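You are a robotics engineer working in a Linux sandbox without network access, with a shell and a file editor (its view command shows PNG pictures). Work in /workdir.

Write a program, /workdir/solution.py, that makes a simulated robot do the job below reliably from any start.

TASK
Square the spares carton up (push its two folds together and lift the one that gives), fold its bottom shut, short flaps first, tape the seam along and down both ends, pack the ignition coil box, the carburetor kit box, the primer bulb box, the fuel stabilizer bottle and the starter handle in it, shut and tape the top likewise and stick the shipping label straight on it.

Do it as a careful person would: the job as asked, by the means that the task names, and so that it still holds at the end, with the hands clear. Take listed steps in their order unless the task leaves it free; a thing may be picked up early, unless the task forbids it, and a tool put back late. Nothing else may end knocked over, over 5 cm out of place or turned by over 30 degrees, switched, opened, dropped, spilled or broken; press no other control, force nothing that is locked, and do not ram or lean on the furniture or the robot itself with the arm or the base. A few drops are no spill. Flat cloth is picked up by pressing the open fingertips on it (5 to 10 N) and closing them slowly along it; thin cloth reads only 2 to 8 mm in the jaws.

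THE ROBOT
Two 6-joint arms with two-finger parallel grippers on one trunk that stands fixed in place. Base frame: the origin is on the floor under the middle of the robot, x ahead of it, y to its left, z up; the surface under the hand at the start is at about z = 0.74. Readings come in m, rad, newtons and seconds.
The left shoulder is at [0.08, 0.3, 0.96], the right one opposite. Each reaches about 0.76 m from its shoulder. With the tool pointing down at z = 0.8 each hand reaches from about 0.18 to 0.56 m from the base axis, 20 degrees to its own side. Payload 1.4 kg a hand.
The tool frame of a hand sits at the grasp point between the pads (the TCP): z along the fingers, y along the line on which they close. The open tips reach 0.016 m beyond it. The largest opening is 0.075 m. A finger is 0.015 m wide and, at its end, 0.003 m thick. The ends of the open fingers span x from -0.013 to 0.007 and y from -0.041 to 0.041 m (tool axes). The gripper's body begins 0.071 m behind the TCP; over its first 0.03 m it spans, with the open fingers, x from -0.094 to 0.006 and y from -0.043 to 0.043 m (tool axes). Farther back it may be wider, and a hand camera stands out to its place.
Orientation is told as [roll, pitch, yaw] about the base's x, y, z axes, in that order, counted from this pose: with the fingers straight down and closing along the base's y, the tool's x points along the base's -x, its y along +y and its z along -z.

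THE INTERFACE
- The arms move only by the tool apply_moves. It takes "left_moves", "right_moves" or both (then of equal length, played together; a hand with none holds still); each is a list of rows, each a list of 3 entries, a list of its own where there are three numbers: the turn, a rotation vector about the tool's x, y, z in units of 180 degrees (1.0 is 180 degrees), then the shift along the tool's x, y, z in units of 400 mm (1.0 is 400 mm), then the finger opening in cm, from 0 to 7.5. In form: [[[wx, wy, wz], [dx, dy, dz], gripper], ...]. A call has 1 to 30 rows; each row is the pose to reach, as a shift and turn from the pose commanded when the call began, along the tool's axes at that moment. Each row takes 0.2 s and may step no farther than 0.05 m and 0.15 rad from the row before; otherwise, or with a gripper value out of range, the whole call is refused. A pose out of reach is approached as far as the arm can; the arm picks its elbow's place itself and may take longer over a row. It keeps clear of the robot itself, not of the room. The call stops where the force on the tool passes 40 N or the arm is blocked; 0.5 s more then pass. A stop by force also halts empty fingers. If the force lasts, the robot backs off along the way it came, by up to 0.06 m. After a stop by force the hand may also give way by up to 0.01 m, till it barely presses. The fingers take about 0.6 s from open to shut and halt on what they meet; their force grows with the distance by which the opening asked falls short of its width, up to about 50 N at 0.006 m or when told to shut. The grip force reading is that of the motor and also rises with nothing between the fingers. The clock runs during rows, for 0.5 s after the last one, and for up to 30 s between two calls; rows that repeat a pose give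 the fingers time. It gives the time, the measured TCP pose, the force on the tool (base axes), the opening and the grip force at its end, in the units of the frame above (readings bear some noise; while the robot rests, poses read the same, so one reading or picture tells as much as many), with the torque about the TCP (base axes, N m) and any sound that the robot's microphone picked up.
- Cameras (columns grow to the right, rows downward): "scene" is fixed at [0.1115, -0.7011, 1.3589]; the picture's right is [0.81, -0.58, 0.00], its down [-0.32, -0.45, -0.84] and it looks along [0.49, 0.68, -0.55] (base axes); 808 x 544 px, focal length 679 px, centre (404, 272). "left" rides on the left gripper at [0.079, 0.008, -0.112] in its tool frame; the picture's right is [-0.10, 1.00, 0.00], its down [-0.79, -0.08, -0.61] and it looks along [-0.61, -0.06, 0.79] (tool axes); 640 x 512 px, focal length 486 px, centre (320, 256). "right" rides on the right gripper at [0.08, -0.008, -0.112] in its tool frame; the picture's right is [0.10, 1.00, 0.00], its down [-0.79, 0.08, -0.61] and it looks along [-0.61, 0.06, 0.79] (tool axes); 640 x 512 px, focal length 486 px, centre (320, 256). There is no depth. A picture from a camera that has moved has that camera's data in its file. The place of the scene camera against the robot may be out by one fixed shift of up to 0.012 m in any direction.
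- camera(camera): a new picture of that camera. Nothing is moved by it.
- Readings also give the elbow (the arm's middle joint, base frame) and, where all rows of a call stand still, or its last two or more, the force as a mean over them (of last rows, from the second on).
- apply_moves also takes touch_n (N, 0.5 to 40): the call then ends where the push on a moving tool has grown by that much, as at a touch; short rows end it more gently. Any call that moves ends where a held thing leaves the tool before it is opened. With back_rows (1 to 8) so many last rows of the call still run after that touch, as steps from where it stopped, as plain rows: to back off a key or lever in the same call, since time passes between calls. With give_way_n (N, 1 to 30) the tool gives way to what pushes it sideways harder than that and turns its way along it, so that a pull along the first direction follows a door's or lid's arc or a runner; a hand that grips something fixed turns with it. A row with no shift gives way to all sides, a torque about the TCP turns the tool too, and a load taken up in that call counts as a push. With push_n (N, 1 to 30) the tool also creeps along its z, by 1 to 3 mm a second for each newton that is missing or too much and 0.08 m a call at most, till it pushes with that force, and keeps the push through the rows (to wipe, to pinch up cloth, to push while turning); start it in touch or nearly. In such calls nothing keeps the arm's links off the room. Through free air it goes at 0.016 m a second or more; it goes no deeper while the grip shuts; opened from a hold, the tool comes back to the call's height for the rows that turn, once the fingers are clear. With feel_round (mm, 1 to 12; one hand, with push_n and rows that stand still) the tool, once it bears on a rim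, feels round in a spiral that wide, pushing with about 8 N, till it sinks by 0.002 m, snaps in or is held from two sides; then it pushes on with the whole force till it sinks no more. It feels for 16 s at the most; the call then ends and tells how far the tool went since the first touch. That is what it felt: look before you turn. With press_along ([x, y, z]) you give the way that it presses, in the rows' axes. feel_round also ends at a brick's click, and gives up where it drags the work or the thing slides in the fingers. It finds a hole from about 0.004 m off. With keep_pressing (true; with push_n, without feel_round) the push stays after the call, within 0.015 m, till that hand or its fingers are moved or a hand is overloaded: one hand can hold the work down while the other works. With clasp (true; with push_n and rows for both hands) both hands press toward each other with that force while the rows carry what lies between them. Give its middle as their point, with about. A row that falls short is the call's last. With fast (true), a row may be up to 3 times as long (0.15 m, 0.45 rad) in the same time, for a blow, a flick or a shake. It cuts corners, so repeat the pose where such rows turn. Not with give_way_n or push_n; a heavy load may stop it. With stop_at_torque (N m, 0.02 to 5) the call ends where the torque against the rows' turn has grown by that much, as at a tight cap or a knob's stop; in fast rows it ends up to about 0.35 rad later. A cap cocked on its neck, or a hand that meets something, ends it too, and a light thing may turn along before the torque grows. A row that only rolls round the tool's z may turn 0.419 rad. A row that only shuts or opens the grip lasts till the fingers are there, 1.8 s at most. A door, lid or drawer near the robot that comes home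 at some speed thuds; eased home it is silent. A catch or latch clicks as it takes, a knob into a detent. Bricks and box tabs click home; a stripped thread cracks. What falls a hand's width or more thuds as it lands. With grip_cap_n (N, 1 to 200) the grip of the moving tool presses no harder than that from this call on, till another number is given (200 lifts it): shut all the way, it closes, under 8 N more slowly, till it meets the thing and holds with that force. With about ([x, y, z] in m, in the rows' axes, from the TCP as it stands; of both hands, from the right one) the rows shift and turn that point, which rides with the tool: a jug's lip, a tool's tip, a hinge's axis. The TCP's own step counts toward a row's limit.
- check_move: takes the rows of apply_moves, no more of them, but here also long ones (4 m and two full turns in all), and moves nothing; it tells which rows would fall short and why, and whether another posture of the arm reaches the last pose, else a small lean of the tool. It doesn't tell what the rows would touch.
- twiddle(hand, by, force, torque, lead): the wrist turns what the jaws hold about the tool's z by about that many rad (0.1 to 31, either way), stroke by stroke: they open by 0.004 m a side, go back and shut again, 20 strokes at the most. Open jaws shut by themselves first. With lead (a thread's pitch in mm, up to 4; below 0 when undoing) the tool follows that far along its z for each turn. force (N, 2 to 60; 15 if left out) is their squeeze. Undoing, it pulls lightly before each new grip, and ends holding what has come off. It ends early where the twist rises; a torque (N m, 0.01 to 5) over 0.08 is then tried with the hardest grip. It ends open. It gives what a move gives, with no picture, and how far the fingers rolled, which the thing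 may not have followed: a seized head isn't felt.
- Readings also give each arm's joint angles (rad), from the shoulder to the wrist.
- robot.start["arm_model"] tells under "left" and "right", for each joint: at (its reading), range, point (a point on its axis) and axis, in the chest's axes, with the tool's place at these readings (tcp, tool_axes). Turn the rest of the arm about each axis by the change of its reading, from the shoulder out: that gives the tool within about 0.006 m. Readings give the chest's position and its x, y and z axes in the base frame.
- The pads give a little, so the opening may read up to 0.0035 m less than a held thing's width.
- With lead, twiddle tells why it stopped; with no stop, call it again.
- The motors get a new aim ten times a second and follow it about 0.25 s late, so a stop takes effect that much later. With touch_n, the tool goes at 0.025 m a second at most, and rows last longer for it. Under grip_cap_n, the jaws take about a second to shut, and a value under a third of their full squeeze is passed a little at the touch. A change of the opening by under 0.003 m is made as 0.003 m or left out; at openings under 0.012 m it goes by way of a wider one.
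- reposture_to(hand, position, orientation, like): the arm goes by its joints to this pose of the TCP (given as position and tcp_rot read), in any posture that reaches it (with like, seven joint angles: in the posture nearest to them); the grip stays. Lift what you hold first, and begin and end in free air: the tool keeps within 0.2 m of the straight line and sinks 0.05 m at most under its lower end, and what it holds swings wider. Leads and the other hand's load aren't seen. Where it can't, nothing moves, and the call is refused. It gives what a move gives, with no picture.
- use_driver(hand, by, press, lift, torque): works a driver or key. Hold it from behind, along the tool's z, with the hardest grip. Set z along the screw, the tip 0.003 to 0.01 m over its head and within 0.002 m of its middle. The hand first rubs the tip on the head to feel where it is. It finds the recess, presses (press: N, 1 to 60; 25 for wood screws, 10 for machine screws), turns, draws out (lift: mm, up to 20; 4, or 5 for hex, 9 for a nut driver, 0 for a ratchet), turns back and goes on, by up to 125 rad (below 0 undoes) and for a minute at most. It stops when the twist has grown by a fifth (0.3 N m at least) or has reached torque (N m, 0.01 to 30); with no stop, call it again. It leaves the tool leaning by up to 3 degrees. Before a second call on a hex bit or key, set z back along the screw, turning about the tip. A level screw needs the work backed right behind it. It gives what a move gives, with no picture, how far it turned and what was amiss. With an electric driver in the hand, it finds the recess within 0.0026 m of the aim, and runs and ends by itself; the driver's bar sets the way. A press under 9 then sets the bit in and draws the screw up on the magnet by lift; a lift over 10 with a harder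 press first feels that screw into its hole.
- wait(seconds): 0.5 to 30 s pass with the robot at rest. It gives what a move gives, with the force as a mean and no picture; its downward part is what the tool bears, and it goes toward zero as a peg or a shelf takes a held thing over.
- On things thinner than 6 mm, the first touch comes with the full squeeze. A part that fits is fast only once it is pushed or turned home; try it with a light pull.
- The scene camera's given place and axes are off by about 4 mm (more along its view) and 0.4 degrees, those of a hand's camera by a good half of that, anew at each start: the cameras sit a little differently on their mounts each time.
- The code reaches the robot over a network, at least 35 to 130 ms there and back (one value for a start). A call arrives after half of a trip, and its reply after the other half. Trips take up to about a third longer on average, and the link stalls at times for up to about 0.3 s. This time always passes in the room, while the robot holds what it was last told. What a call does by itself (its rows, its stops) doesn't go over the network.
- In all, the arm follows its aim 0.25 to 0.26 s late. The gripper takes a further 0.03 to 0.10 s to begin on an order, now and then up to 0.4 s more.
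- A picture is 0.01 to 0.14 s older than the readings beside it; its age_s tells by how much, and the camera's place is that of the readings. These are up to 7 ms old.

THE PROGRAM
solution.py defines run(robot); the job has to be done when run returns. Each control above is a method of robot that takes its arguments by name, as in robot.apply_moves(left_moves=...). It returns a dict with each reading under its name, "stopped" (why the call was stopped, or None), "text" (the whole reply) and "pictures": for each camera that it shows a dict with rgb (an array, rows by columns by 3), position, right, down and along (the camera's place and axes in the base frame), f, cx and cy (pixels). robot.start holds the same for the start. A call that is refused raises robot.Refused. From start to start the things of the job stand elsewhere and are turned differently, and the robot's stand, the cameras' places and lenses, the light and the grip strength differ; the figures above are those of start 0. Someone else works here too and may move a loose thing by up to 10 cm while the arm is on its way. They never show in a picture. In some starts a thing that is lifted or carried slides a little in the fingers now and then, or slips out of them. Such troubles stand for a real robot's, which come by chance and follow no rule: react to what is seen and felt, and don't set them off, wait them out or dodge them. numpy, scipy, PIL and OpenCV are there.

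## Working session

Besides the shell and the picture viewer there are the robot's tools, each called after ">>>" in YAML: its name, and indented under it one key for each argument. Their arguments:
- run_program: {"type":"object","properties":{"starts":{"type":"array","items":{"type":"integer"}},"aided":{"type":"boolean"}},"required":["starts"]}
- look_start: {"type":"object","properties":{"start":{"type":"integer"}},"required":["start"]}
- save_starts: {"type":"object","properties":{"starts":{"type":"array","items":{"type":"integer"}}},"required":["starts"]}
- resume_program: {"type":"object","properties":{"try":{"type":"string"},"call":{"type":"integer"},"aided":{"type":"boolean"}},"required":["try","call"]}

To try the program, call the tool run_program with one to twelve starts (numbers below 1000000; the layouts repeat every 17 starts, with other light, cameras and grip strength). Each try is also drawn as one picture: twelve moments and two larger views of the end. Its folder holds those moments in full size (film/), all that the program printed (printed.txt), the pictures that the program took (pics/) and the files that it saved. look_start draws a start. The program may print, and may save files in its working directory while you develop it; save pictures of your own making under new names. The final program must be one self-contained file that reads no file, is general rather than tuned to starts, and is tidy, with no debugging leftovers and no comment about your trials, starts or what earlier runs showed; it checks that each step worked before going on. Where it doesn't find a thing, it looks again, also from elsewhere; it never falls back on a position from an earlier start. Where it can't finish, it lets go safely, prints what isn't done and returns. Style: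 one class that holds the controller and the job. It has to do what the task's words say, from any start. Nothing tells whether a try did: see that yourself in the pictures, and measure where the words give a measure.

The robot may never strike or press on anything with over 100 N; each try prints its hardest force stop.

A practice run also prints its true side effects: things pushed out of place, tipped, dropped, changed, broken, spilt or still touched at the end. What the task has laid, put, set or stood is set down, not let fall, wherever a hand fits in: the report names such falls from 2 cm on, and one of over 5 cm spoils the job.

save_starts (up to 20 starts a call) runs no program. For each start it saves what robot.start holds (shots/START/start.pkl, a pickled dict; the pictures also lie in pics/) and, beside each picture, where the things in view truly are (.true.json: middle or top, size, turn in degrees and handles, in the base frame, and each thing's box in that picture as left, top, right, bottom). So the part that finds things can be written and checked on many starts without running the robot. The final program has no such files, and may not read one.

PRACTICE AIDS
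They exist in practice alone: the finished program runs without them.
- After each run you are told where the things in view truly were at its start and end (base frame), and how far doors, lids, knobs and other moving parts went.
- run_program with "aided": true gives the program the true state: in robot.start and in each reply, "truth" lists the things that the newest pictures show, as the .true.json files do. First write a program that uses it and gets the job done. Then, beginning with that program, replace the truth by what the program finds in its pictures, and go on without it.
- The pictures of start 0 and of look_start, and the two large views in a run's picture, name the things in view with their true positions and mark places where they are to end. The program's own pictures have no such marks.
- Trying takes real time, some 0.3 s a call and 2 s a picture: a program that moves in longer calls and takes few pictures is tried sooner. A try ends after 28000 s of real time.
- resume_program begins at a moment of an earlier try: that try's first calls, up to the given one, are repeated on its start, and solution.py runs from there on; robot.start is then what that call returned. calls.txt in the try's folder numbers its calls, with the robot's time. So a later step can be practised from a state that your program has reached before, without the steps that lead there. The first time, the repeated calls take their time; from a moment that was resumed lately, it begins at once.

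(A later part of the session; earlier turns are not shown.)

```bash
cd /workdir; cat src/g_job.py src/h_tape.py
```

```text
    # ------------------------------------------------------------ the carton

    def plan_carry(self, start, goal):
        """How both hands clasp the carton by two walls and take it to the goal: their ways and the plan's worth."""
        spin = rotvec_of(goal.axes @ start.axes.T)
        count = 2 + int(np.degrees(norm(spin)) / 8)
        cartons = [standing(start, origin=start.origin + (goal.origin - start.origin) * f, axes=turn(spin * f) @ start.axes)
                   for f in np.linspace(0, 1, count)]
        cartons = [start] + [altered(c, origin=c.origin + 0.014 * UP) for c in cartons] + [goal]
        around, lean, flip, roll = np.array(list(product(range(0, 360, 6), (52, 58, 64, 70), (0, 180), (0, 18, -18)))).T
        turns, boxes = about(X, around) @ about(Y, -lean) @ about(Y, -90) @ about(UP, 90 + flip + roll), self.obstacles("carton")

        def poses(normal, carton, gap, rows=slice(None)):
            R = carton.axes @ frame(UP, normal) @ turns[rows]
            spot = normal * (np.abs(normal) @ vec(LENGTH, WIDTH, 0) / 2 + CARD + gap)
            return touching(carton.origin + carton.axes @ spot, carton.axes @ normal, R), R

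        def stages_of(option, h):
            some = [(start, 0.025), (goal, 0.025)] + [(c, 0) for c in [start, goal] + cartons[1:-1:3] + cartons[-2:-1]]
            return [(*poses(option[h], c, gap), boxes, panels(c)) for c, gap in some], abs(lean - 62) / 60 + abs(roll) / 50

        normals = [n for n in (X, -X, Y, -Y) if max(abs(c.axes[2] @ n) for c in (start, goal)) < 0.3
                   and (start.axes + goal.axes)[1] @ n > 0.3]
        found, worth = self.share([{h: SIDE[h] * normal for h in HANDS} for normal in normals], stages_of)
        if found is None:
            return SimpleNamespace(worth=worth, goal=goal)
        normal, picks = found[0]["left"], found[1]
        steps = [(start, 0.025, 0), (start, 0, 0)] + [(c, 0, 7) for c in cartons] + [(goal, 0, 0), (goal, 0.025, 0)]
        ways = {h: [(*poses(normal * SIDE[h], c, gap, k), 0, -squeeze * SIDE[h] * c.axes @ normal) for c, gap, squeeze in steps]
                for h, k in picks.items()}
        return SimpleNamespace(worth=worth, goal=goal, ways=ways,
                               note=(normal, {h: (around[k], lean[k], flip[k], roll[k]) for h, k in picks.items()}),  #D
                               )

    def carry(self, plan):
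        print("   carry", plan.goal.origin[:2], round(heading(plan.goal.axes[:, 0])), plan.goal.axes[:, 2].round(), round(plan.worth, 2), str(plan.note).replace("np.int64", ""))  #D
        self.reach(plan.ways)
        self.maybe = [plan.goal]
        for rows, speed, hold in ((slice(1, 3), 0.05, 1), (slice(3, -3), 0.1, 0), (slice(-3, None), 0.05, 0)):
            self.move({h: way[rows] for h, way in plan.ways.items()}, speed=speed, hold=hold)
        self.carton, self.maybe = plan.goal, [self.carton]
        self.see_carton()

    @staticmethod
    def good_enough(plans):
        """The first plan that is at ease, else the best."""
        seen = []
        for plan in plans:
            seen.append(plan)
            if plan.worth > 0.35:
                break
        return max(seen, key=lambda plan: plan.worth)

    def stand(self, end, place):
        """Stands the carton at a work place with this end up: tips it as often as it takes, and turns it."""
        def at(origin, bearing, tip=0):
            return standing(carton, origin=origin, axes=about(UP, wrap(bearing - now, 180)) @ carton.axes @ about(X, tip))

        for _ in range(8):
            carton, bearing = self.carton, heading(place.axes[:, 0])
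            rise, now = (2 * end - 1) * carton.axes[2, 2], heading(carton.axes[:, 0])
            if rise > 0.9 and abs(wrap(bearing - now, 180)) < 8 and norm((carton.origin - place.origin)[:2]) < 0.02:
                return
            tips = [tip for tip in (90, -90) if (2 * end - 1) * (carton.axes @ about(X, tip))[2, 2] > rise + 0.5]
            if tips:
                spots = [self.across.origin + vec(x, y, 0) for y, x in product((0, 0.035, -0.035), (0, -0.025, 0.025))]
                tips.sort(key=lambda tip: (at(spots[0], 90, tip).axes @ at(spots[0], 90).axes.T)[2, 0])
                tipped = self.good_enough(altered(self.plan_carry(at(spot, 90), at(spot, 90, tip)), spot=spot)
                                          for spot, tip in product(spots, tips))
                there = abs(wrap(now - 90, 180)) < 5 and norm((carton.origin - tipped.spot)[:2]) < 0.012
                goals = [tipped.goal] + [at(tipped.spot, 90)] * (not there)
            else:
                goals = [at(place.origin, bearing)] + [at(place.origin, now + wrap(bearing - now, 180) / 2)] * bool(
                    abs(wrap(bearing - now, 180)) > 20)
            plan = self.good_enough(self.plan_carry(carton, goal) for goal in goals)
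            if plan.worth == -np.inf:
                raise RuntimeError("the carton can't be clasped")
            self.carry(plan)
        raise RuntimeError("the carton didn't come to stand as it should")

    # ------------------------------------------------------------ the flaps

    def plan_flap(self, h, carton, end, wall, stages, radius, side=1, aside=0.0, other=None, fence=()):
        """How a hand bears on a flap, from outside (side 1) or from inside (-1).

        A stage gives the flap's angle (None: at rest), the tips' gap from it and their distance from the hinge."""
        turns, follow = np.concatenate([self.turns] * 2), np.repeat([0.0, 0.3], len(self.turns))
        rest, boxes = carton.flaps[end, wall], self.obstacles("carton") + list(fence)
        head_on = np.abs(turns[:, :, 2] @ walls(carton)[2][wall])

        def poses(rows, angle, gap=0.0, out=radius):
            angle = rest if angle is None else angle
            inner = max(angle, 0) if side > 0 else angle
            hinge, edge, face = flap_frame(carton, end, wall, inner)
            R = turn(np.outer(follow[rows], np.radians(inner) * np.cross(face, edge))) @ turns[rows]
            point = hinge + FLAP * flap_frame(carton, end, wall, angle)[1] - (FLAP - out) * edge
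            return touching(point + side * (CARD / 2 + gap) * face + aside * walls(carton)[1][wall % 2], side * face, R), R, side * face

        def at(angle, gap=0.0, out=radius, force=0.0):
            p, R, face = poses(slice(k, k + 1), angle, gap, out)
            return p[0], R[0], 0, -face * force

        k, worth = self.best(h, [(*poses(slice(None), *stage)[:2], boxes,
                                  panels(bent(carton, end, [wall], rest if stage[0] is None else stage[0])), other) for stage in stages],
                             0.2 * (1 + side * turns[:, :, 2] @ flap_frame(carton, end, wall, side * 60)[2])
                             + 8 * np.maximum(head_on - 0.45, 0) * (rest < 25))
        return SimpleNamespace(hand=h, end=end, wall=wall, side=side, radius=radius, at=at, worth=worth, fresh=abs(rest) < 15, angle=rest,
                               force=CREASE[wall % 2] / radius)

    def plan_flaps(self, end, flaps, stages, radius, side=1, asides=(0,)):
        """Each hand's work on the flap of its side. The arms keep to their sides of the carton's middle."""
        middle, along, inward, _ = walls(self.carton)
        near, far = sorted(flaps, key=lambda i: -middle[i][1])
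        fence = [(self.carton.origin, frame(UP, inward[near]), vec(0.001, 0.4 if flaps == SHORT else 0.15, 0.6))]
        plans = [max((self.plan_flap(h, self.carton, end, wall, stages, radius, side, aside, fence=fence)
                      for aside in asides), key=lambda work: work.worth) for h, wall in zip(HANDS, (near, far))]
        return self.choose([plans], "the flaps are out of reach")

    @staticmethod
    def choose(plans, trouble):
        """The plan whose worst part is the best."""
        plans = [plan for plan in plans if min(part.worth for part in plan) > -np.inf]
        if not plans:
            raise RuntimeError(trouble)
        print("   plans", [[round(float(part.worth), 2) for part in plan] for plan in plans])
        return max(plans, key=lambda plan: min(part.worth for part in plan))

    def sweep(self, works, goal):
        """Pushes flaps on step by step, each time with the force that the last step took; tells whether they got there."""
        for step in range(12):
            ways, gains = {}, []
            for work in works:
                angles = work.angle + work.side * np.arange(-20, 50, 1.5)
                misses = np.array([p + R @ TIP for p, R, *_ in map(work.at, angles)]) - self.point(work.hand)
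                now = angles[np.argmin(norm(misses))]
                felt = self.felt(work.hand) @ work.at(now, force=1)[3]
                print("   sweep", work.hand, round(now), "off %.3f" % norm(misses).min(), "f %.1f" % felt, self.felt(work.hand).round(1))
                left = work.side * (goal - now)
                if step == 2 and work.fresh and felt < 0.35 * work.force:
                    return False
                if left > 3:
                    force = np.clip(felt, 0.5 * work.force, 1.4 * work.force)
                    ways[work.hand] = [work.at(now + work.side * min(22, left + 3) * f / 3, force=force) for f in (1, 2, 3)]
                    gains.append(work.side * (now - work.angle))
                work.angle = now
            if not ways or step > 1 and max(gains) < 2.5:
                break
            self.move(ways, speed=0.07, strict=False)
        return all(work.side * (goal - work.angle) < 12 for work in works)

    @staticmethod
    def release(work):
        """The way on which a hand lets its flap spring back."""
        return [work.at(work.angle * f) for f in np.linspace(0.95, 0.5, 5)] + [work.at(0.45 * work.angle, 0.015)]

    def let_spring(self, works, seconds):
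        """Holds the flaps till their creases have set, and lets them go."""
        self.trace("bent")
        self.wait(seconds)
        self.move({work.hand: self.release(work) for work in works}, speed=0.06)
        for work in works:
            self.carton = bent(self.carton, work.end, [work.wall], 0.58 * work.angle)
        self.see_carton()

    def splay(self):
        """Bends the short top flaps out, so that a hand fits into the carton."""
        stages = [(None, 0.012), (None, 0.012, FLAP + 0.02), (-18,), (-45,), (-80,)]
        works = self.plan_flaps(TOP, SHORT, stages, 0.056, -1, (0, 0.02, -0.02))
        self.reach({work.hand: [work.at(*stages[1])] for work in works})
        self.move({work.hand: [work.at(*stages[0]), work.at(None)] for work in works}, speed=0.06)
        self.settle(*HANDS, within=0.003)
        self.sweep(works, -80)
        self.let_spring(works, 4)

    def fold(self, end, flaps):
        """Bends two opposite flaps in at once, so that each hand takes up the other's push."""
        works = self.plan_flaps(end, flaps, [(90,), (45,), (0,), (None, 0.004), (None, 0.02)], 0.055)
        self.reach({work.hand: [work.at(None, 0.02)] for work in works})
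        self.move({work.hand: [work.at(None)] for work in works}, speed=0.05)
        self.settle(*HANDS, within=0.003)
        done = self.sweep(works, 90)
        self.let_spring(works, 4 if flaps == LONG else 0.5)
        return done

    def crease(self, end, angle):
        """Bends both short flaps on into the carton, so far that they spring back only till they lie level."""
        works = self.plan_flaps(end, SHORT, [(angle,), (90,), (None,), (None, 0.02)], 0.05, asides=(0, 0.02, -0.02))
        self.reach({work.hand: [work.at(None, 0.02)] for work in works})
        self.move({work.hand: [work.at(None)] for work in works}, speed=0.06)
        done = self.sweep(works, 90) and self.sweep(works, angle)
        self.let_spring(works, 10)
        return done

    def shut_short(self, end):
        self.stand(end, self.across)
        if self.carton.flaps[end, SHORT].min() < 30 and not self.fold(end, SHORT) or not self.crease(end, 145):
            raise RuntimeError("the short flaps didn't go down")

    def shut_long(self, end):
        self.stand(end, self.slanted)
        if not self.fold(end, LONG):
            if self.failures and self.carton.flaps[end, LONG].max() < 15:
                self.shut_short(end)
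            raise RuntimeError("the long flaps didn't go down")

    # ------------------------------------------------------------ taping

    def hold_flaps(self, end, force=15.0):
        """The left hand's open fingers lay both long flaps down, near the end at which the tape will arrive."""
        top, along = seam(self.carton)
        R = frame(-along * sin(38) - UP * cos(38), along)
        way = [(touching(top + 0.068 * along + (0.056 * cos(a) + gap) * UP, UP, R), R, min(7.5, 200 * (0.076 - 0.056 * sin(a))),
                -UP * push) for a, gap, push in [(35, 0.035, 0), (35, 0.005, 0)] + [(a, 0, (a - 40) / 5) for a in range(45, 91, 9)]]
        self.travel("left", *way[0][:3])
        self.check_carton()
        self.maybe = [self.carton]
        self.move({"left": way[1:] + [(None, None, None, -force * UP)]}, speed=0.04, hold=2)
        flaps = self.carton.flaps.copy()
        flaps[end] = 90
        self.carton = altered(self.carton, flaps=flaps)

    def tape(self, end):
        """Rolls the tape on from end to end and cuts it, while the left hand holds the flaps and the carton."""
        self.stand(end, self.slanted)
        self.park("left")
        self.take("right", "tape gun", GUN_GRASP)
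        self.hold_flaps(end)
        self.trace("held")
        (top, along), (runs, places, normals) = seam(self.carton), tape_way(self.carton)
        across, shift = np.cross(UP, along), np.zeros(3)
        forces = np.interp(np.abs(runs), [0.085, 0.097, 0.135, 0.148], [5.5, 3, 3, 5.5])

        def at(k, gap=0.0, force=1.0, ahead=0.0, drag=0.0, lean=None):
            onward = np.cross(across, normals[k])
            lean = np.interp(runs[k] + ahead, *LEANS) if lean is None else lean
            p, R = gun_pose(self.hand["right"].grasp, places[k] + shift + gap * normals[k] + ahead * onward, along, lean)
            return p, R, 0, drag * onward - force * forces[k] * normals[k]

        def backed(way, **options):
            down = self.hand["left"].push[2] * UP
            self.move({"right": way, "left": [(None, None, None, down - 0.7 * w[3] * vec(1, 1, 0)) for w in way]},
                      strict=False, **options)

        def roll(goal):
            before, urge = -9, 0.0
            for _ in range(20):
                off = self.point("right") - places - shift
                k = np.argmin(norm(off - np.outer(off @ across, across)))
                pull = self.felt("right") @ np.cross(across, normals[k])
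                print(f"   #{self.n} run {runs[k]:.3f} n {off[k] @ normals[k] * 1e3:.1f} side {(off[k] + shift) @ across * 1e3:.1f} Fn {-self.felt('right') @ normals[k]:.1f} drag {pull:.1f} w {self.reading['right_width']}")
                if runs[k] > goal - 0.005:
                    return
                before, urge = k, (urge + 1) * (k < before + 4)
                shift[:] -= 0.3 * across * ((off[k] + shift) @ across)
                if forces[k] > 5:
                    shift[:] += 0.7 * normals[k] * np.clip(off[k] @ normals[k], -0.005, 0.005)
                step = min(np.clip(-0.13 - runs[k] if runs[k] < -0.1 else 0.1 - runs[k], 0.011, 0.03), goal - runs[k])
                backed([at(k, ahead=step * f / 3, drag=1 + min(urge, 6)) for f in (1, 2, 3)], speed=0.05)
            raise RuntimeError("the tape gun doesn't roll on")

        self.travel("right", *at(0, 0.025)[:3])
        self.see_held("right")
        self.settle("right", within=0.002)
        backed([at(0, 0.008, 0), at(0)], speed=0.03, hold=3)
        shift += along * np.clip((self.point("right") - places[0]) @ along, -0.015, 0.015)
        self.trace("touch")
        roll(-0.02)
        self.trace("half")
        self.hold_aside([self.balls("right", self.solve("right", *at(k)[:2])[0]) for k in np.searchsorted(runs, [-0.02, 0.03, 0.08, 0.12, runs[-1]])])
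        roll(runs[-1])
        for lean in range(-45, -24, 5):
            backed([at(-1, lean=lean)], speed=0.05)
            if "snap" in self.reading["text"]:
                break
        else:
            raise RuntimeError("the tape wasn't cut")
        backed([at(-1, 0, 0, lean=lean), at(-1, 0.03, 0, lean=lean)], speed=0.04)
        self.move({"left": [(None, None, None, ZERO), (self.aim("left")[0] + 0.03 * UP,)]}, speed=0.06)
        self.park("left")
        self.put("right", self.hand["right"].home)
        self.see_carton()
        if self.carton.flaps[end, LONG].min() < 78:
            raise RuntimeError("the tape doesn't hold the flaps down")
        self.carton = altered(bent(self.carton, end, range(4), 90), taped=(*self.carton.taped, end))

    def hold_aside(self, gun_ways):
        """The left hand leaves the seam, which the tape holds by now, and presses on the carton beside it."""
        (top, along), (p, R) = seam(self.carton), self.aim("left")
        side, boxes = np.cross(along, UP), self.obstacles("carton")
        self.move({"left": [(p, R, None, ZERO), (p + 0.012 * UP,), (p + 0.012 * UP + 0.04 * side - 0.04 * R[:, 2],)]}, speed=0.06)
        spots = touching(top + 0.055 * side - 0.03 * along, UP, self.turns)
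        k, _ = self.best("left", [(spots + rise * UP, self.turns, boxes, panels(self.carton), other)
                                  for rise, other in [(0.03, gun_ways[0])] + [(0, other) for other in gun_ways]],
                         0.5 * (1 + self.turns[:, 2, 2]))
        if k is None:
            raise RuntimeError("the left hand can't hold the carton beside the seam")
        self.travel("left", spots[k] + 0.03 * UP, self.turns[k], 0)
        self.move({"left": [(spots[k],), (None, None, None, -12 * UP)]}, speed=0.05)
```

```bash
cd /workdir; cat src/i_pack.py src/j_run.py src/z_dev.py e32.py; cat p5.py plot.py la.sh
```

```text
    # ------------------------------------------------------------ packing

    def plan_stowing(self, name):
        axes, slot = about(UP, heading(seam(self.carton, 90)[1])), SPARES[name].slot
        goal = make_thing(self.carton.origin - (HEIGHT / 2 - 1.5 * CARD) * UP + axes @ slot, axes)
        return self.plan_move(name, goal, HEIGHT + 0.03 - slot[2], np.sign(slot[1]) * vec(0, 5, 10, 14))

    def packed(self, name):
        return box_distance(self.things[name].origin, [(self.carton.origin, self.carton.axes, vec(LENGTH, WIDTH, 1) / 2)])[0] < 0

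    def pack(self, name):
        for tries in range(4):
            if self.packed(name):
                return
            self.stand(TOP, self.across)
            plan = self.plan_stowing(name)
            if plan and (plan.worth > 0.3 or tries):
                self.transfer(name, plan)
                self.trace("packed", plan.hand)  #D
                self.see_carton()
            else:
                self.bring(name, self.work_zone())
        raise RuntimeError(f"the {name} can't be put into the carton")

    # ------------------------------------------------------------ the label

    @staticmethod
    def label_pose(carton, pinch, angle, rise=0.0):
        """The tool pose in which the label's free end lies on its spot and the label rises from there at this angle."""
        top, along = seam(carton, 70)
        end, R = top + LABEL_ASIDE * np.cross(UP, along) + LABEL[1] / 2 * along, about(UP, heading(along) - 90) @ pinch
        return end + 0.99 * (LABEL[1] - PINCH) * (UP * sin(angle) - along * cos(angle)) + rise * UP - R @ TIP, R

    def plan_label(self, bearing):
        """How the right hand pinches the label so that it can also lay it on the carton when that has this bearing."""
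        feeder, carton = self.things["label feeder"], standing(self.carton, origin=self.across.origin)
        carton = shifted(carton, (0, 0, wrap(bearing - heading(carton.axes[:, 0]), 180)))
        tilt, flip = np.array(list(product((28, 35, 42, 49), (0, 180)))).T
        G = about(X, -90 - tilt) @ about(UP, flip)
        g = LABEL_END + PINCH * Y - G @ TIP
        boxes = self.obstacles("carton", "label feeder", *SPARES) + moved(SHAPES["label feeder"][:1], feeder.origin, feeder.axes)
        stages = [(feeder.origin + (g + shift) @ feeder.axes.T, feeder.axes @ G, boxes + panels(carton))
                  for shift in (ZERO, -0.035 * Y, PEEL)]
        stages += [(*self.label_pose(shifted(carton, (0, 0, twist)), G, *stage), boxes, panels(carton))
                   for stage, twist in product(((55, 0.03), (5,)), (-4, 4))]
        k, worth = self.best("right", stages, (tilt - 28) / 25, 0)
        print("   label plan", bearing, k, round(worth, 2))  #D
        return SimpleNamespace(worth=worth, place=carton, grasp=k is not None and (g[k], G[k]))

    def take_label(self, place, axes):
        """Pinches the label's end, coming level with it, and draws it off the feeder."""
        self.approach("right", "label feeder", (place - 0.035 * Y, axes), 3.0)
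        feeder = self.things["label feeder"]
        self.move({"right": [gripping(feeder, (place - 0.025 * Y, axes))]}, speed=0.04)
        self.settle("right")
        self.move({"right": [gripping(feeder, (place, axes))]}, speed=0.04)
        self.nudge("right", grip=0, hold=5, grip_cap_n=200)
        print("   label grip", self.reading["right_width"], self.reading["right_grasp_force"])  #D
        self.nudge("right", feeder.axes @ PEEL, speed=0.05)
        print("   label grip", self.reading["right_width"], self.reading["right_grasp_force"])  #D
        self.trace("label", "right")  #D
        if self.reading["right_width"] < 0.0001:
            raise RuntimeError("the label wasn't caught")
        self.hold("right", "label", (place, axes))
        hanging = np.array([(x, r * cos(42), -r * sin(42)) for x in (-0.025, 0.025) for r in (0.04, 0.07, 0.1)])
        self.hand["right"].held = np.c_[hanging @ axes + TIP, np.full(6, 0.015)]

    def lay_label(self):
        """Lands the label's free end, lowers it taut, and lets go while the left hand holds it down."""
        (top, along), pinch = seam(self.carton, 70), self.hand["right"].grasp[1]
        across, steep = np.cross(UP, along), 14 - np.degrees(np.arcsin(pinch[2, 2]))
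        spots, boxes = touching(top + LABEL_ASIDE * across, UP, self.turns), self.obstacles("carton")
        low = arm_balls(self.arm["right"], self.solve("right", *self.label_pose(self.carton, pinch, 5))[0], hand_balls(-1, 0))
        k, _ = self.best("left", [(spots + x * along + z * UP, self.turns, boxes, panels(self.carton), other)
                                  for x, z, other in ((0.035, 0, low), (0.035, 0.03, low), (-0.05, 0, None))],
                         1 + self.turns[:, :, 2] @ unit(UP + 0.5 * along))
        if k is None:
            raise RuntimeError("the left hand can't press the label on")
        self.travel("right", *self.label_pose(self.carton, pinch, steep, 0.03))
        self.check_carton()
        self.settle("right")
        self.move({"right": [self.label_pose(self.carton, pinch, angle) for angle in np.linspace(steep, 5, 6)]}, speed=0.04)
        self.hold("right")
        self.travel("left", spots[k] + 0.035 * along + 0.03 * UP, self.turns[k], 0)
        self.move({"left": [(spots[k] + 0.035 * along,), (None, None, None, -6 * UP)]}, speed=0.05)
        self.nudge("right", grip=1.0, hold=2)
        self.nudge("right", -0.04 * along, speed=0.04)
        self.nudge("right", 0.05 * (UP - along))
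        self.park("right")
        way = [(None, None, None, ZERO), (self.aim("left")[0] + 0.008 * UP,)]
        for i, x in enumerate(np.linspace(0.047, -0.047, 6)):
            for y in (-0.025, 0, 0.025)[::1 - 2 * (i % 2)]:
                p = spots[k] + x * along + y * across
                way += [(p + gap * UP, None, None, -push * UP) for gap, push in (
                    (0.008, 0), (0, 2.4), (0, 4.8), (0, 4.8), (0, 2.4), (0.008, 0))]
        self.move({"left": way}, speed=0.14)
        self.nudge("left", 0.04 * UP)
        self.trace("labelled", "left")  #D

    def label(self):
        if not self.hand["right"].load:
            plan = max(map(self.plan_label, (80, 70, 60, 50)), key=lambda plan: min(plan.worth, 0.8))
            if not plan.grasp:
                raise RuntimeError("the label is out of reach")
            self.stand(TOP, plan.place)
            self.park("left")
            self.take_label(*plan.grasp)
        self.lay_label()

    # ------------------------------------------------------------ the whole job

    def open_top(self):
        self.stand(TOP, self.across)
        self.splay()

    def let_go(self):
        """Takes the hands off what they touch, and sets down what they hold where it came from."""
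        for h in HANDS:
            self.back_off(h)
        for h, hand in self.hand.items():
            if hand.load in WARES:
                self.put(h, hand.home)

    def attempt(self, step, *args):
        """Does a step; after a failure it lets go, looks and tries again. Tells whether the step was done."""
        for self.failures in range(5):
            try:
                if self.failures:
                    self.let_go()
                    if self.across:
                        self.see_carton()
                step(*args)
                return True
            except (RuntimeError, self.robot.Refused) as trouble:
                print("Trouble:", trouble)
                self.note()  #D
        return False

    def begin(self):
        self.survey()
        self.choose_places()

    def steps(self):
        def shut(end, name):
            return [(f"folding the {name}'s short flaps", self.shut_short, end),
                    (f"folding the {name}'s long flaps", self.shut_long, end), (f"taping the {name}", self.tape, end)]

        return [("finding the things", self.begin), ("squaring the carton up", self.square_up), *shut(BOTTOM, "bottom"),
                ("standing the carton upright", self.open_top), *[(f"packing the {name}", self.pack, name) for name in SPARES],
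                *shut(TOP, "top"), ("labelling the carton", self.label)]

    def work(self, steps):
        while steps and self.attempt(*steps[0][1:]):
            self.mark(steps[0][0])  #D
            steps = steps[1:]
        if steps:
            self.attempt(self.let_go)
            print("Not done:", ", ".join(step[0] for step in steps))
        for h in HANDS:
            self.attempt(self.park, h)


import pickle, os, time as _time, traceback
np.set_printoptions(precision=4, suppress=True, linewidth=220)
_LOG = open("log.txt", "w") if os.getcwd() != "/workdir" else __import__("sys").stdout
_print = print
def print(*a): _LOG.write(" ".join(str(x) for x in a) + "\n"); _LOG.flush()
WN = ["front", "right", "back", "left"]
class Spy:
    def __init__(s, robot, dev): s.robot, s.dev, s.start, s.Refused = robot, dev, robot.start, robot.Refused
    def __getattr__(s, name):
        def call(**kw):
            r = getattr(s.robot, name)(**kw); s.dev.n += 1; s.dev.upd(r)
            x = [l for l in r.get("text", "").split("\n") if l and not l.startswith(("t:", "left_", "right_", "chest", "right joints", "left joints", "stops so far"))]
            if r.get("stopped") or "out of reach" in r.get("text", ""): print("  STOP", s.dev.n, x)
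            elif name != "camera" and x: print("  TEXT", s.dev.n, x)
            return r
        return call
def true_pose(t, n): return vec(*t["centre"][:2], t["yaw"] + 90 * ("handle" in n))
class Dev(Packer):
    def __init__(s, robot, state=None):
        s.n = 0; s.k = 0; s.T = {}; s.seen = {}; s.upd(robot.start); s._fake = getattr(robot, "rows", None) == 0
        start = robot.start
        if state:
            first = pickle.load(open(f"/workdir/runs/{state[0]}/pics.pkl", "rb"))
            robot.start = start = dict(first, **{k: v for k, v in start.items() if k != "pictures"})
        else: pickle.dump(start, open("pics.pkl", "wb"))
        super().__init__(Spy(robot, s))
        if state:
            pickle.dump(first, open("pics.pkl", "wb"))
            f = open(f"/workdir/runs/{state[0]}/states.pkl", "rb"); got = None
            try:
                while True:
                    n, b = pickle.load(f)
                    if n <= state[1]: got = b
            except EOFError: pass
            s.__dict__.update(pickle.loads(got)); s.n = state[1]
            for c in [s.carton, s.across, s.slanted, *s.maybe]:
                if c and not hasattr(c, "taped"): c.taped = ()
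            for h in HANDS:
                if not hasattr(s.hand[h], "grasp"): s.hold(h); s.hand[h].home = None
    def upd(s, r):
        if r.get("truth"): s.seen = {t["name"].replace("red ", ""): t for t in r["truth"]}; s.T.update(s.seen)
    def keep(s, picture, shot, cover):
        if s._fake: return
        rec = dict(n=s.n, t=s.reading["t"], png=cv2.imencode(".png", shot["rgb"], [16, 1])[1], cover=np.float32(cover), truth=s.seen,
                   **{k: v for k, v in vars(picture).items() if k != "image"})
        picture.n = s.n
        with open("pics.pkl", "ab") as f: pickle.dump(rec, f)
    def off(s, name, thing):
        if name == "carton":
            c = s.true_carton(s.T)
            if c is None: return "?"
            R = thing.axes @ c.axes.T
            return "%.0f %.0f %.0f mm %.1f deg sk %.0f/%.0f" % (*(1e3 * (thing.origin - c.origin)), np.degrees(rotvec_of(R))[2], thing.skew, c.skew)
        if name not in s.T: return "at %.3f %.3f %.0f" % (*thing.origin[:2], heading(thing.axes[:, 0]))
        t = true_pose(s.T[name], name)
        return "%.0f %.0f mm %.1f deg" % (*(1e3 * (thing.origin[:2] - t[:2])), wrap(heading(thing.axes[:, 0]) - t[2], 180 if "box" in name else 360))
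    def judge(s, name, found):
        print("   find", name[:7], f"#{s.n}", " | ".join(s.off(name, t) + " %.2f %d" % (sh, t.seen) for t, sh in sorted(found, key=lambda x: -x[1])[:2]))
    def mark(s, name):
        print("MARK", name, "call", s.n, "t", s.reading["t"], "cpu %.0f" % _time.process_time()); s.save()
    def save(s):
        b = pickle.dumps({k: v for k, v in s.__dict__.items() if k not in ("robot", "reading", "turns") and not k.startswith("_")})
        with open("states.pkl", "ab") as f: pickle.dump((s.n, b), f)
    def play(s, rows, **kw):
        s.save()
        try: return super().play(rows, **kw)
        finally: s.save()
    def true_carton(s, T=None):
        T = s.seen if T is None else T
        c = altered(s.carton) if s.carton else make_carton(ZERO, np.eye(3), 2.); c.flaps = c.flaps.copy(); names = {"spares carton": 0}
        for i, w in enumerate(WN):
            if i: names[f"spares carton {w} wall"] = i
            for e, en in enumerate(("bottom", "top")):
                n = f"spares carton {w} {en} flap"; names[n] = 4 + 4 * e + i
                if n in T: c.flaps[e, i] = T[n]["now"]
            if i and f"spares carton {w} wall" in T: a = T[f"spares carton {w} wall"]["now"]; c.skew = 180 - a if i == 2 else a
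        c0 = altered(c, origin=ZERO, axes=np.eye(3)); P = panels(c0); A, B = [], []
        for n, k in names.items():
            if n in T:
                A.append(P[k][0]); B.append(T[n]["centre"])
                if k >= 4: A.append(flap_frame(c0, k // 4 - 1, k % 4, 0)[0]); B.append(T[n]["pivot"])
        if len(A) < 4: return None
        A, B = np.array(A), np.array(B); R = Rotation.align_vectors(B - B.mean(0), A - A.mean(0))[0].as_matrix()
        c.axes, c.origin = R, B.mean(0) - R @ A.mean(0); c.known = [k for n, k in names.items() if n in T]
        return c
    def show(s, c):
        if c is None: return "unseen"
        z = c.axes[:, 2]; f = lambda e: " ".join("%d" % c.flaps[e, i] if 4 + 4 * e + i in getattr(c, "known", range(12)) else "?" for i in range(4))
        return f"at {c.origin.round(3)} x {heading(c.axes[:, 0]):.1f} z {z.round(2)} skew {c.skew:.0f} bot [{f(0)}] top [{f(1)}]"
    def rep(s, *hands):
        for h in hands or HANDS:
            (p, R), (a, Ra) = s.pose(h), s.aim(h)
            print(f"  #{s.n} t={s.reading['t']} {h[0]} pt", s.point(h).round(3), "e", (1e3 * (s.point(h) - a - Ra @ s.hand[h].contact)).round(1), "deg", np.degrees(rotvec_of(R @ Ra.T)).round(1), "F", s.reading[h + "_ft_force"], "w", s.reading[h + "_width"], s.reading[h + "_grasp_force"])
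    def snap(s, name, *cams):
        s.k += 1; T = {}
        for c in cams or ("scene",):
            p = s.robot.camera(camera=c)["pictures"][c]; T.update(s.seen)
            cv2.imwrite(f"s{s.k:02d}_{name}_{c}.jpg", np.ascontiguousarray(p["rgb"][:, :, ::-1]), [1, 90])
        c = s.true_carton(T); print("==", name, f"#{s.n}", s.show(c)); return c
    def true_things(s):
        s.things = {n: make_thing(vec(*t["centre"][:2], TABLE if n not in SPARES else t["foot_top_z"][0]), about(UP, true_pose(t, n)[2])) for n, t in s.T.items() if n in SHAPES}
    def trace(s, name, *cams):
        s.snap(name, "scene", *cams); s.rep()
    def sweep(s,works,goal):
        ok=super().sweep(works,goal)
        if s._fake:
            s.move({w.hand:[w.at(goal)] for w in works})
            for w in works: w.angle=goal
        return ok or s._fake
    def note(s):
        print("    at", " < ".join(f"{f.name}:{f.lineno}" for f in traceback.extract_tb(__import__("sys").exc_info()[2])[::-1][:5]), f"#{s.n}"); s.snap("trouble")
def run(robot):
    d = Dev(robot)
    try: d.work(d.steps())
    except Exception: print(traceback.format_exc()[-900:])
    d.snap("end")
"""offline harness on pics.pkl / states.pkl"""
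import glob,sys,time,os,pickle
os.chdir('/workdir')
from dat import sheet
exec(''.join(open(f).read() for f in sorted(glob.glob('/workdir/src/[a-z]_*.py'))))
class Rob:
    rows=0; Refused=Exception
def records(run):
    f=open(f'/workdir/runs/{run}/pics.pkl','rb'); yield pickle.load(f)
    try:
        while True: yield pickle.load(f)
    except EOFError: pass
def setup(run,call=10**6,lo=0,hi=None,rgb=False):
    it=records(run); r=Rob(); r.start=next(it); os.makedirs('tmp/p',exist_ok=True); os.chdir('tmp/p'); P=Dev(r,state=(run,call)); os.chdir('/workdir'); pics=[]
    P.save=lambda:0
    for d in it:
        if not lo<=d['n']<=(hi or call): continue
        p=SimpleNamespace(**d); im=cv2.imdecode(p.png,1)
        hid=shadow(p,p.cover); hid[410:]|=p.source in HANDS; p.image=develop(im,hid); pics.append(p)
        if rgb: p.rgb=im
        del p.png
    P.place_cameras(pics)
    if run<'072' and pics: P.learn_tints(pics)
    else:
        for p in pics: balance(p,P.tints[p.source])
    return P,pics
def draw(P,p,name,thing,size=None,mag=1):
    im=cv2.resize(p.rgb,None,fx=mag,fy=mag,interpolation=cv2.INTER_CUBIC); U=[]
    for b,c in parts_of(name,thing):
        w,pl,px,nm=outline(p,b,P.obstacles(name,'unknown'))
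        if not len(w): continue
        sc=p.focal/max(norm(b[0][0]-p.eye),.15); off,vis=find_edges(p,c,px,nm,max(3,round(.006*sc))); U+=list(px[vis])
        for u,o,v in zip(px,off,vis):
            if v: cv2.circle(im,tuple((u*mag*16-8).astype(int)),24,(0,255,0) if abs(o)<max(2,.003*sc) else (255,0,255),-1,cv2.LINE_AA,4)
    if len(U)<8: return None
    if size is None: return im
    c=(np.min(U,0)+np.max(U,0))/2*mag; s=int(max(np.ptp(U,axis=0).max()*1.3,size)*mag)
    return cv2.getRectSubPix(im,(int(s*1.25),s),tuple(c))
from p5 import *
RUN={s:('070' if s in (0,3,5,9,13,15) else '071')+f'_start{s}' for s in range(17)}
def layout(s):
    P,_=setup(RUN[s],hi=-1); P.things.pop('unknown',0)
    for n in LOOKS:
        if n not in P.things: t=P.T[n]; P.things[n]=make_thing(vec(*t['centre'][:2],TABLE),about(UP,true_pose(t,n)[2]))
    return P
def plot(P,title='',sc=330):
    im=np.full((370,int(1.42*sc),3),255,'u1'); f=lambda p:(int(im.shape[1]/2-p[1]*sc),int(295-p[0]*sc))
    def box(b,col): cv2.polylines(im,[cv2.convexHull(np.array([f(b[0]+b[1]@(c*b[2])) for c in CUBE]))],True,col,1,cv2.LINE_AA)
    box(FURNITURE[1],(150,150,150))
    for y in(.3,-.3): cv2.circle(im,f((.06,y)),int(.53*sc),(220,220,220))
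    if hasattr(P,'place'): cv2.circle(im,f(P.place),int(.13*sc),(200,200,255))
    for b in panels(P.carton): box(b,(190,130,0))
    for n,t in P.things.items():
        for b in moved(SHAPES[n],t.origin,t.axes)[:1 if n=='leaflet' else 9]+moved([LABEL_BOX]*(n=='label feeder'),t.origin,t.axes): box(b,{'i':(0,0,255),'c':(0,160,0),'p':(255,140,0),'f':(200,0,0),'t':(255,0,0)}.get(n[0],(0,0,0)))
    cv2.putText(im,str(title),(3,14),0,.5,(0,0,0)); return im
if __name__=='__main__':
    ims=[]
    for s in range(17):
        P=layout(s); P.place=vec(.4,-.01); ims.append(plot(P,s))
    sheet(ims,5,390)
#!/bin/bash
# ./la.sh [include-regex] [width] [run] : logs of all starts of the last run
r=${3:-$(ls -d runs/* | sort | tail -1 | cut -c6-8)}
for d in $(ls -d runs/${r}_* | sort -t t -k3 -n); do echo "--- $d"; grep -E "${1:-.}" $d/log.txt | sed 's/array//g;s/np.float64//g;s/  */ /g' | cut -c1-${2:-130}; done
```

```bash
cd /workdir; cat src/c_see.py; ls runs/073_start1/ | head -40; du -sh runs; df -h /workdir | tail -1
```

```text
# ---------------------------------------------------------------- pictures

# A tint is log(red / green) + i log(blue / green). Colours: the hue, seen from the table's tint, and the
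# strengths between which a pixel comes to count.
TABLE_TINT, GREY_TINT = -0.05 - 0.08j, 0.08 + 0.09j
COLOURS = {"blue": (130, 0.1, 0.4), "green": (-150, 0.12, 0.4), "red": (0, 0.25, 0.6), "orange": (-47, 0.5, 0.75),
           "card": (-41, 0.03, 0.36)}
EDGE = np.r_[np.linspace(0.04, 0.16, 10), 0, -np.linspace(0.16, 0.04, 10)]

# How far off the arms, the scene camera and a thing's pose may be, and how far from a model edges are sought.
ARM_SPREAD, SCENE_SPREAD = np.repeat([0.02, 0.02, 0.01, 0.002, 0.004], 3), np.repeat([0.007, 0.006], 3)
POSE_SPREAD = vec(0.03, 0.03, 15)
NEAR = (0.012, 0.007, 0.004, 0.004)
FAR = (0.03, 0.02) + NEAR


def ramp(value, low, high):
    return np.clip((value - low) / (high - low), 0, 1)


def camera_pose(shot):
    axes = np.array([shot["right"], shot["down"], shot["along"]]).T
    return np.array(shot["position"]), Rotation.from_matrix(axes).as_matrix()


def project(picture, points):
    """The pixels (..., 2) of points (..., 3), and their depths."""
    local = (points - picture.eye) @ picture.axes
    return picture.centre + picture.focal * local[..., :2] / np.maximum(local[..., 2:], 0.01), local[..., 2]


def blocked(eye, points, boxes, reach=np.inf):
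    """Whether the rays from the eye through the points meet a box within reach (1 is as far as the point)."""
    centre, axes, half = (np.array(part) for part in zip(*boxes))
    start = np.einsum("...bi,bij->...bj", eye[..., None, :] - centre, axes)
    rays = np.einsum("ni,bij->nbj", points - eye, axes) + 1e-12
    a, b = (-half - start) / rays, (half - start) / rays
    near, far = np.minimum(a, b).max(2), np.maximum(a, b).min(2)
    return ((near < far) & (far > 0) & (near < reach)).any(1)


def shadow(picture, hulls):
    """The pixels that convex bodies cover, each given by its corners."""
    cover = np.zeros((2 * picture.centre[::-1]).astype(int), np.uint8)
    for corners in hulls:
        pixels, depth = project(picture, corners)
        if depth.min() > 0.01:
            cv2.fillConvexPoly(cover, cv2.convexHull(np.clip(pixels, -9000, 9000).astype(np.int32)), 1)
    return cover


def develop(rgb, cover):
    """A picture's four layers: two of tint as against a usual table's, light, and whether it is uncovered."""
    logs = np.log(cv2.GaussianBlur(rgb.astype(np.float32), (0, 0), 0.9) + 8)
    red, blue = logs[..., 0] - logs[..., 1], logs[..., 2] - logs[..., 1]
    red = np.where(logs[..., 0] > np.log(255), np.maximum(red, -0.7 * blue), red)
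    layers = [red - TABLE_TINT.real, blue - TABLE_TINT.imag, logs.mean(2) - 4.4, 2 - 4 * cover.astype(np.float32)]
    return np.clip(128.5 + 80 * np.dstack(layers), 0, 255).astype(np.uint8)


def balance(picture, table):
    """Makes a developed picture's tint and light count from those of the table."""
    red, blue, light, free = (picture.image.transpose(2, 0, 1) - np.float32(128)) / 80
    unclipped = ramp(light, 1.135, 1.1)
    red, blue = (red - table.real) * unclipped, (blue - table.imag) * unclipped
    bare = (np.exp(-(red ** 2 + blue ** 2) / 0.002) * unclipped * (free > 0) * (light > -0.2))[::8, ::8] + 1e-6
    lit = bare * light[::8, ::8]
    local = (cv2.GaussianBlur(lit, (0, 0), 3) + 0.01 * lit.sum() / bare.sum()) / (cv2.GaussianBlur(bare, (0, 0), 3) + 0.01)
    picture.image[..., :3] = np.clip(128.5 + 80 * np.dstack([red, blue, light - cv2.resize(local, light.shape[::-1])]), 0, 255)


def table_tint(pictures, spots):
    """The most common tint near the usual that developed pictures show at these spots of the table."""
    shown = [tones(picture, project(picture, spots[None, ~blocked(picture.eye, spots, FURNITURE[1:], 1)])[0])
             for picture in pictures]
    tints = np.concatenate([[0]] + [tint[(np.abs(tint) < 0.2) & (light < 1.08)] for _, tint, light in shown])
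    table = np.median(tints.real) + 1j * np.median(tints.imag)
    for _ in range(6):
        table = np.average(tints, weights=np.exp(-np.abs(tints - table) ** 2 / 0.002))
    return complex(table)


def sample(image, pixels):
    """An image's values at pixels (n, m, 2); 0 outside it."""
    return cv2.remap(image, np.clip(pixels, -9, 9999).astype(np.float32) - 0.5, None, cv2.INTER_LINEAR)


def tones(picture, pixels):
    """Which of the pixels (n, m, 2) can be seen, and the tint and light of those."""
    values = sample(picture.image, pixels)
    seen = values[..., 3] == 255
    red, blue, light, _ = (values[seen].T - np.float32(128)) / 80
    return seen, red + 1j * blue, light


def likeness(picture, pixels, colours):
    """How much the pixels (n, m, 2) look like one of these colours, from 0 to 1; nan where they can't be seen."""
    (seen, tint, light), values, maps = tones(picture, pixels), np.full(pixels.shape[:2], np.nan, np.float32), []
    pale = ramp(np.abs(tint - 0.8 * GREY_TINT), 0.28, 0.18)
    grey = ramp((tint * np.conj(GREY_TINT)).real / abs(GREY_TINT) ** 2, 0.2, 0.8)
    for colour in colours.split():
        if colour in COLOURS:
            hue, low, high = COLOURS[colour]
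            maps.append(ramp(np.abs(tint), low, high) * ramp(np.abs(wrap(np.angle(tint, deg=True) - hue)), 36, 20))
        elif colour == "table":
            maps.append(ramp(np.abs(tint), 0.11, 0.06) * ramp(light, -0.9, -0.5))
        elif colour == "bare":
            maps.append(ramp(np.abs(tint), 0.065, 0.03) * ramp(light, -0.9, -0.5))
        else:
            maps.append(pale * {"grey": grey, "white": ramp(light, 0.06, 0.26), "dark": grey * ramp(light, -0.2, -0.55)}[colour])
    values[seen] = np.max(maps, 0)
    return values


def box_points(boxes, which, places):
    centre, axes, half = (np.array(part)[which] for part in zip(*boxes))
    return centre + np.einsum("nij,nj->ni", axes, places * half)


def outline(picture, boxes, others):
    """Points on the outline of boxes that the others don't hide.

    For each: the box, the place in it (-1 to 1 each way), the pixel and the outward normal."""
    which, places, ways = [], [], []
    for i, (centre, axes, half) in enumerate(boxes):
        eye, step = (picture.eye - centre) @ axes, 9 * max(norm(picture.eye - centre), 0.2) / picture.focal
        for a, b, c in product(range(3), (-1, 1), (-1, 1)):
            count = int(2 * half[a] / step + 0.5)
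            if count and (b * eye[a - 1] > half[a - 1]) != (c * eye[a - 2] > half[a - 2]):
                edge = np.zeros((count, 3))
                edge[:, a], edge[:, a - 1], edge[:, a - 2] = (2 * np.arange(count) + 1) / count - 1, b, c
                which, places, ways = which + [i] * count, places + list(edge), ways + [axes[:, a]] * count
    which, places, ways = np.array(which, int), np.reshape(places, (-1, 3)), np.reshape(ways, (-1, 3))
    points = box_points(boxes, which, places)
    pixels, depth = project(picture, points)
    out = unit(np.cross(ways, points - picture.eye))
    out *= (np.sign((out * (points - box_points(boxes, which, 0))).sum(1)) * depth / picture.focal)[:, None]
    keep = (depth > 0.04) & (np.abs(pixels - picture.centre) < picture.centre - 4).all(1)
    for beyond, among, reach in ((0.3, boxes, np.inf), (5, boxes, np.inf), (0, others, 0.98)):
        keep[keep] = ~blocked(picture.eye, (points + beyond * out)[keep], among, reach)
    return which[keep], places[keep], pixels[keep], unit(out[keep] @ picture.axes[:, :2])


def find_edges(picture, colours, pixels, normals, reach):
    """How far along the normals the colours end (nan where they don't), and which points can be seen at all."""
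    steps = np.arange(-reach - 5, reach + 5.1, 0.5)
    profiles = likeness(picture, pixels[:, None] + normals[:, None] * steps[:, None], colours)
    drop = np.lib.stride_tricks.sliding_window_view(profiles, len(EDGE), 1) @ EDGE
    best = np.nan_to_num(drop - 0.25 * np.abs(steps[10:-10]) / reach, nan=-1).argmax(1)
    return np.where(drop[np.arange(len(best)), best] > 0.35, steps[10:-10][best], np.nan), ~np.isnan(drop[:, 2 * reach])


def fit(build, guess, spread, pictures, reaches, others, expected=0):
    """Fits a model to the edges in pictures. build(values) gives its parts and may move the cameras.

    Gives the values, the share of the outline in sight that lies on an edge, and that outline's length in points."""
    values = np.array(guess, float)
    for reach in (*reaches, None):
        matches, good, seen = [], 0, 0
        for (k, (boxes, colours)), picture in product(enumerate(build(values)), pictures):
            which, places, pixels, normals = outline(picture, boxes, others)
            if len(which):
                scale = picture.focal / max(norm(boxes[0][0] - picture.eye), 0.15)
                far = max(3, round((reach or 0.006) * scale))
                offsets, visible = find_edges(picture, colours, pixels, normals, far)
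                ok = ~np.isnan(offsets)
                good, seen = good + (visible & (np.abs(offsets) < max(2, 0.003 * scale))).sum(), seen + visible.sum()
                targets = (pixels * normals).sum(1) + offsets
                matches.append((k, picture, which[ok], places[ok], normals[ok], targets[ok], np.full(ok.sum(), far / 4)))
        if reach is None or not matches:
            return values, good / max(seen, 1), seen

        def misses(trial):
            parts = build(trial)
            return np.concatenate([(project(picture, box_points(parts[k][0], which, places))[0] * normals).sum(1) - targets
                                   for k, picture, which, places, normals, targets, _ in matches])

        miss, scales = misses(values), np.concatenate([match[-1] for match in matches])
        slopes = np.stack([misses(values + 1e-3 * step) - miss for step in np.diag(spread)], 1) * 1e3
        change = np.zeros(len(values))
        for _ in range(8):
            weighted = slopes.T / (1 + ((miss + slopes @ change) / scales) ** 2) / np.maximum(2 * scales, 3) ** 2
            change = -np.linalg.solve(weighted @ slopes + np.eye(len(values)), weighted @ miss + (values - expected) / spread)
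        values = values + change * spread


def search(parts, middle, face, pictures, others, reach, bearings, random):
    """The likeliest changes (x, y, turn about the middle) that bring parts to where the pictures show them.

    face: axes whose third is the way in which the thing chiefly shows. What the other boxes cover doesn't count."""
    marks, free = [], [1 - shadow(picture, [c + (CUBE * (half + 0.004)) @ R.T for c, R, half in others]) for picture in pictures]
    for boxes, colours in parts[::-1]:
        boxes = moved(boxes, -vec(*middle[:2], TABLE), np.eye(3))
        inside = box_points(boxes, np.arange(100) % len(boxes), random.uniform(-0.9, 0.9, (100, 3)))
        local = inside @ face
        width = 0.012 + 0.04 * np.ptp(local, axis=0).max()
        ring = random.uniform(local.min(0) - 2 * width * (1 - UP), local.max(0) + 2 * width * (1 - UP), (1500, 3)) @ face.T
        ring = ring[np.abs(box_distance(ring, boxes).min(1) - width) < width / 2][:50]
        marks += [(inside, colours, 1), (ring, colours, -0.5)]
    marks += [(inside, colours.split()[0], 1), (ring, "table", face[2, 2] ** 2)]
    cell = 0.55 * width
    count, rim = int(reach / cell), int(max(norm(points[:, :2]).max() for points, _, _ in marks) / cell) + 1
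    grid = cell * np.moveaxis(np.mgrid[-count - rim:count + rim + 1, -count - rim:count + rim + 1], 0, -1)

    @cache
    def evidence(colours, height):
        """The sums over the pictures of likeness and of sight, each to be multiplied by the normal of the face seen."""
        world, total = np.dstack([middle[:2] + grid, np.full(grid.shape[:2], TABLE + 1.5 * cell * height)]), 0
        for picture, mask in zip(pictures, free):
            view, pixels = (picture.eye - world) / (picture.eye[2] - TABLE), project(picture, world)[0]
            like = likeness(picture, pixels, colours) - 0.3
            sight = ~np.isnan(like) * sample(mask, pixels) / np.maximum(norm(view), 0.5) ** 3
            total = total + np.float32(view) * np.float32([np.nan_to_num(like) * sight, sight])[..., None]
        return total

    size, found = 2 * count + 1, []
    scores = np.zeros((len(bearings), size, size), np.float32)
    for score, axes in zip(scores, about(UP, bearings)):
        for points, colours, weight in marks:
            cells = np.round(points @ axes.T / vec(cell, cell, 1.5 * cell)).astype(int) + [rim, rim, 0]
            layers = {k: evidence(colours, k) @ np.float32(axes @ face[:, 2]) for k in set(cells[:, 2])}
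            layers = {k: like / (np.abs(sight) + 0.5) for k, (like, sight) in layers.items()}
            score += weight / len(points) * sum(layers[k][i:i + size, j:j + size] for i, j, k in cells)
        score[(middle[:2] + grid[rim:-rim, rim:-rim]) @ (axes @ face)[:2, 2] > 0.01] = -9
    for _ in range(6):
        k, i, j = np.unravel_index(scores.argmax(), scores.shape)
        found.append(np.r_[grid[i + rim, j + rim], bearings[k]])
        scores[np.abs(wrap(bearings - bearings[k])) < 45, max(i - 5, 0):i + 6, max(j - 5, 0):j + 6] = -9
    return found
calls.txt
film
film.png
log.txt
pics
pics.pkl
printed.txt
s01_trouble_scene.jpg
s02_handover_scene.jpg
s03_alone_scene.jpg
s04_over_scene.jpg
s05_bent_scene.jpg
s06_bent_scene.jpg
s07_bent_scene.jpg
s08_held_scene.jpg
s09_touch_scene.jpg
s10_half_scene.jpg
s11_bent_scene.jpg
s12_trouble_scene.jpg
s13_packed_left.jpg
s13_packed_scene.jpg
s14_packed_left.jpg
s14_packed_scene.jpg
s15_packed_left.jpg
s15_packed_scene.jpg
s16_packed_left.jpg
s16_packed_scene.jpg
s17_trouble_scene.jpg
s18_packed_left.jpg
s18_packed_scene.jpg
s19_bent_scene.jpg
s20_bent_scene.jpg
s21_bent_scene.jpg
s22_held_scene.jpg
s23_touch_scene.jpg
s24_half_scene.jpg
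s25_label_right.jpg
s25_label_scene.jpg
s26_trouble_scene.jpg
s27_trouble_scene.jpg
6.8G	runs
/dev/vda        252G  8.6G   73G  11% /
```

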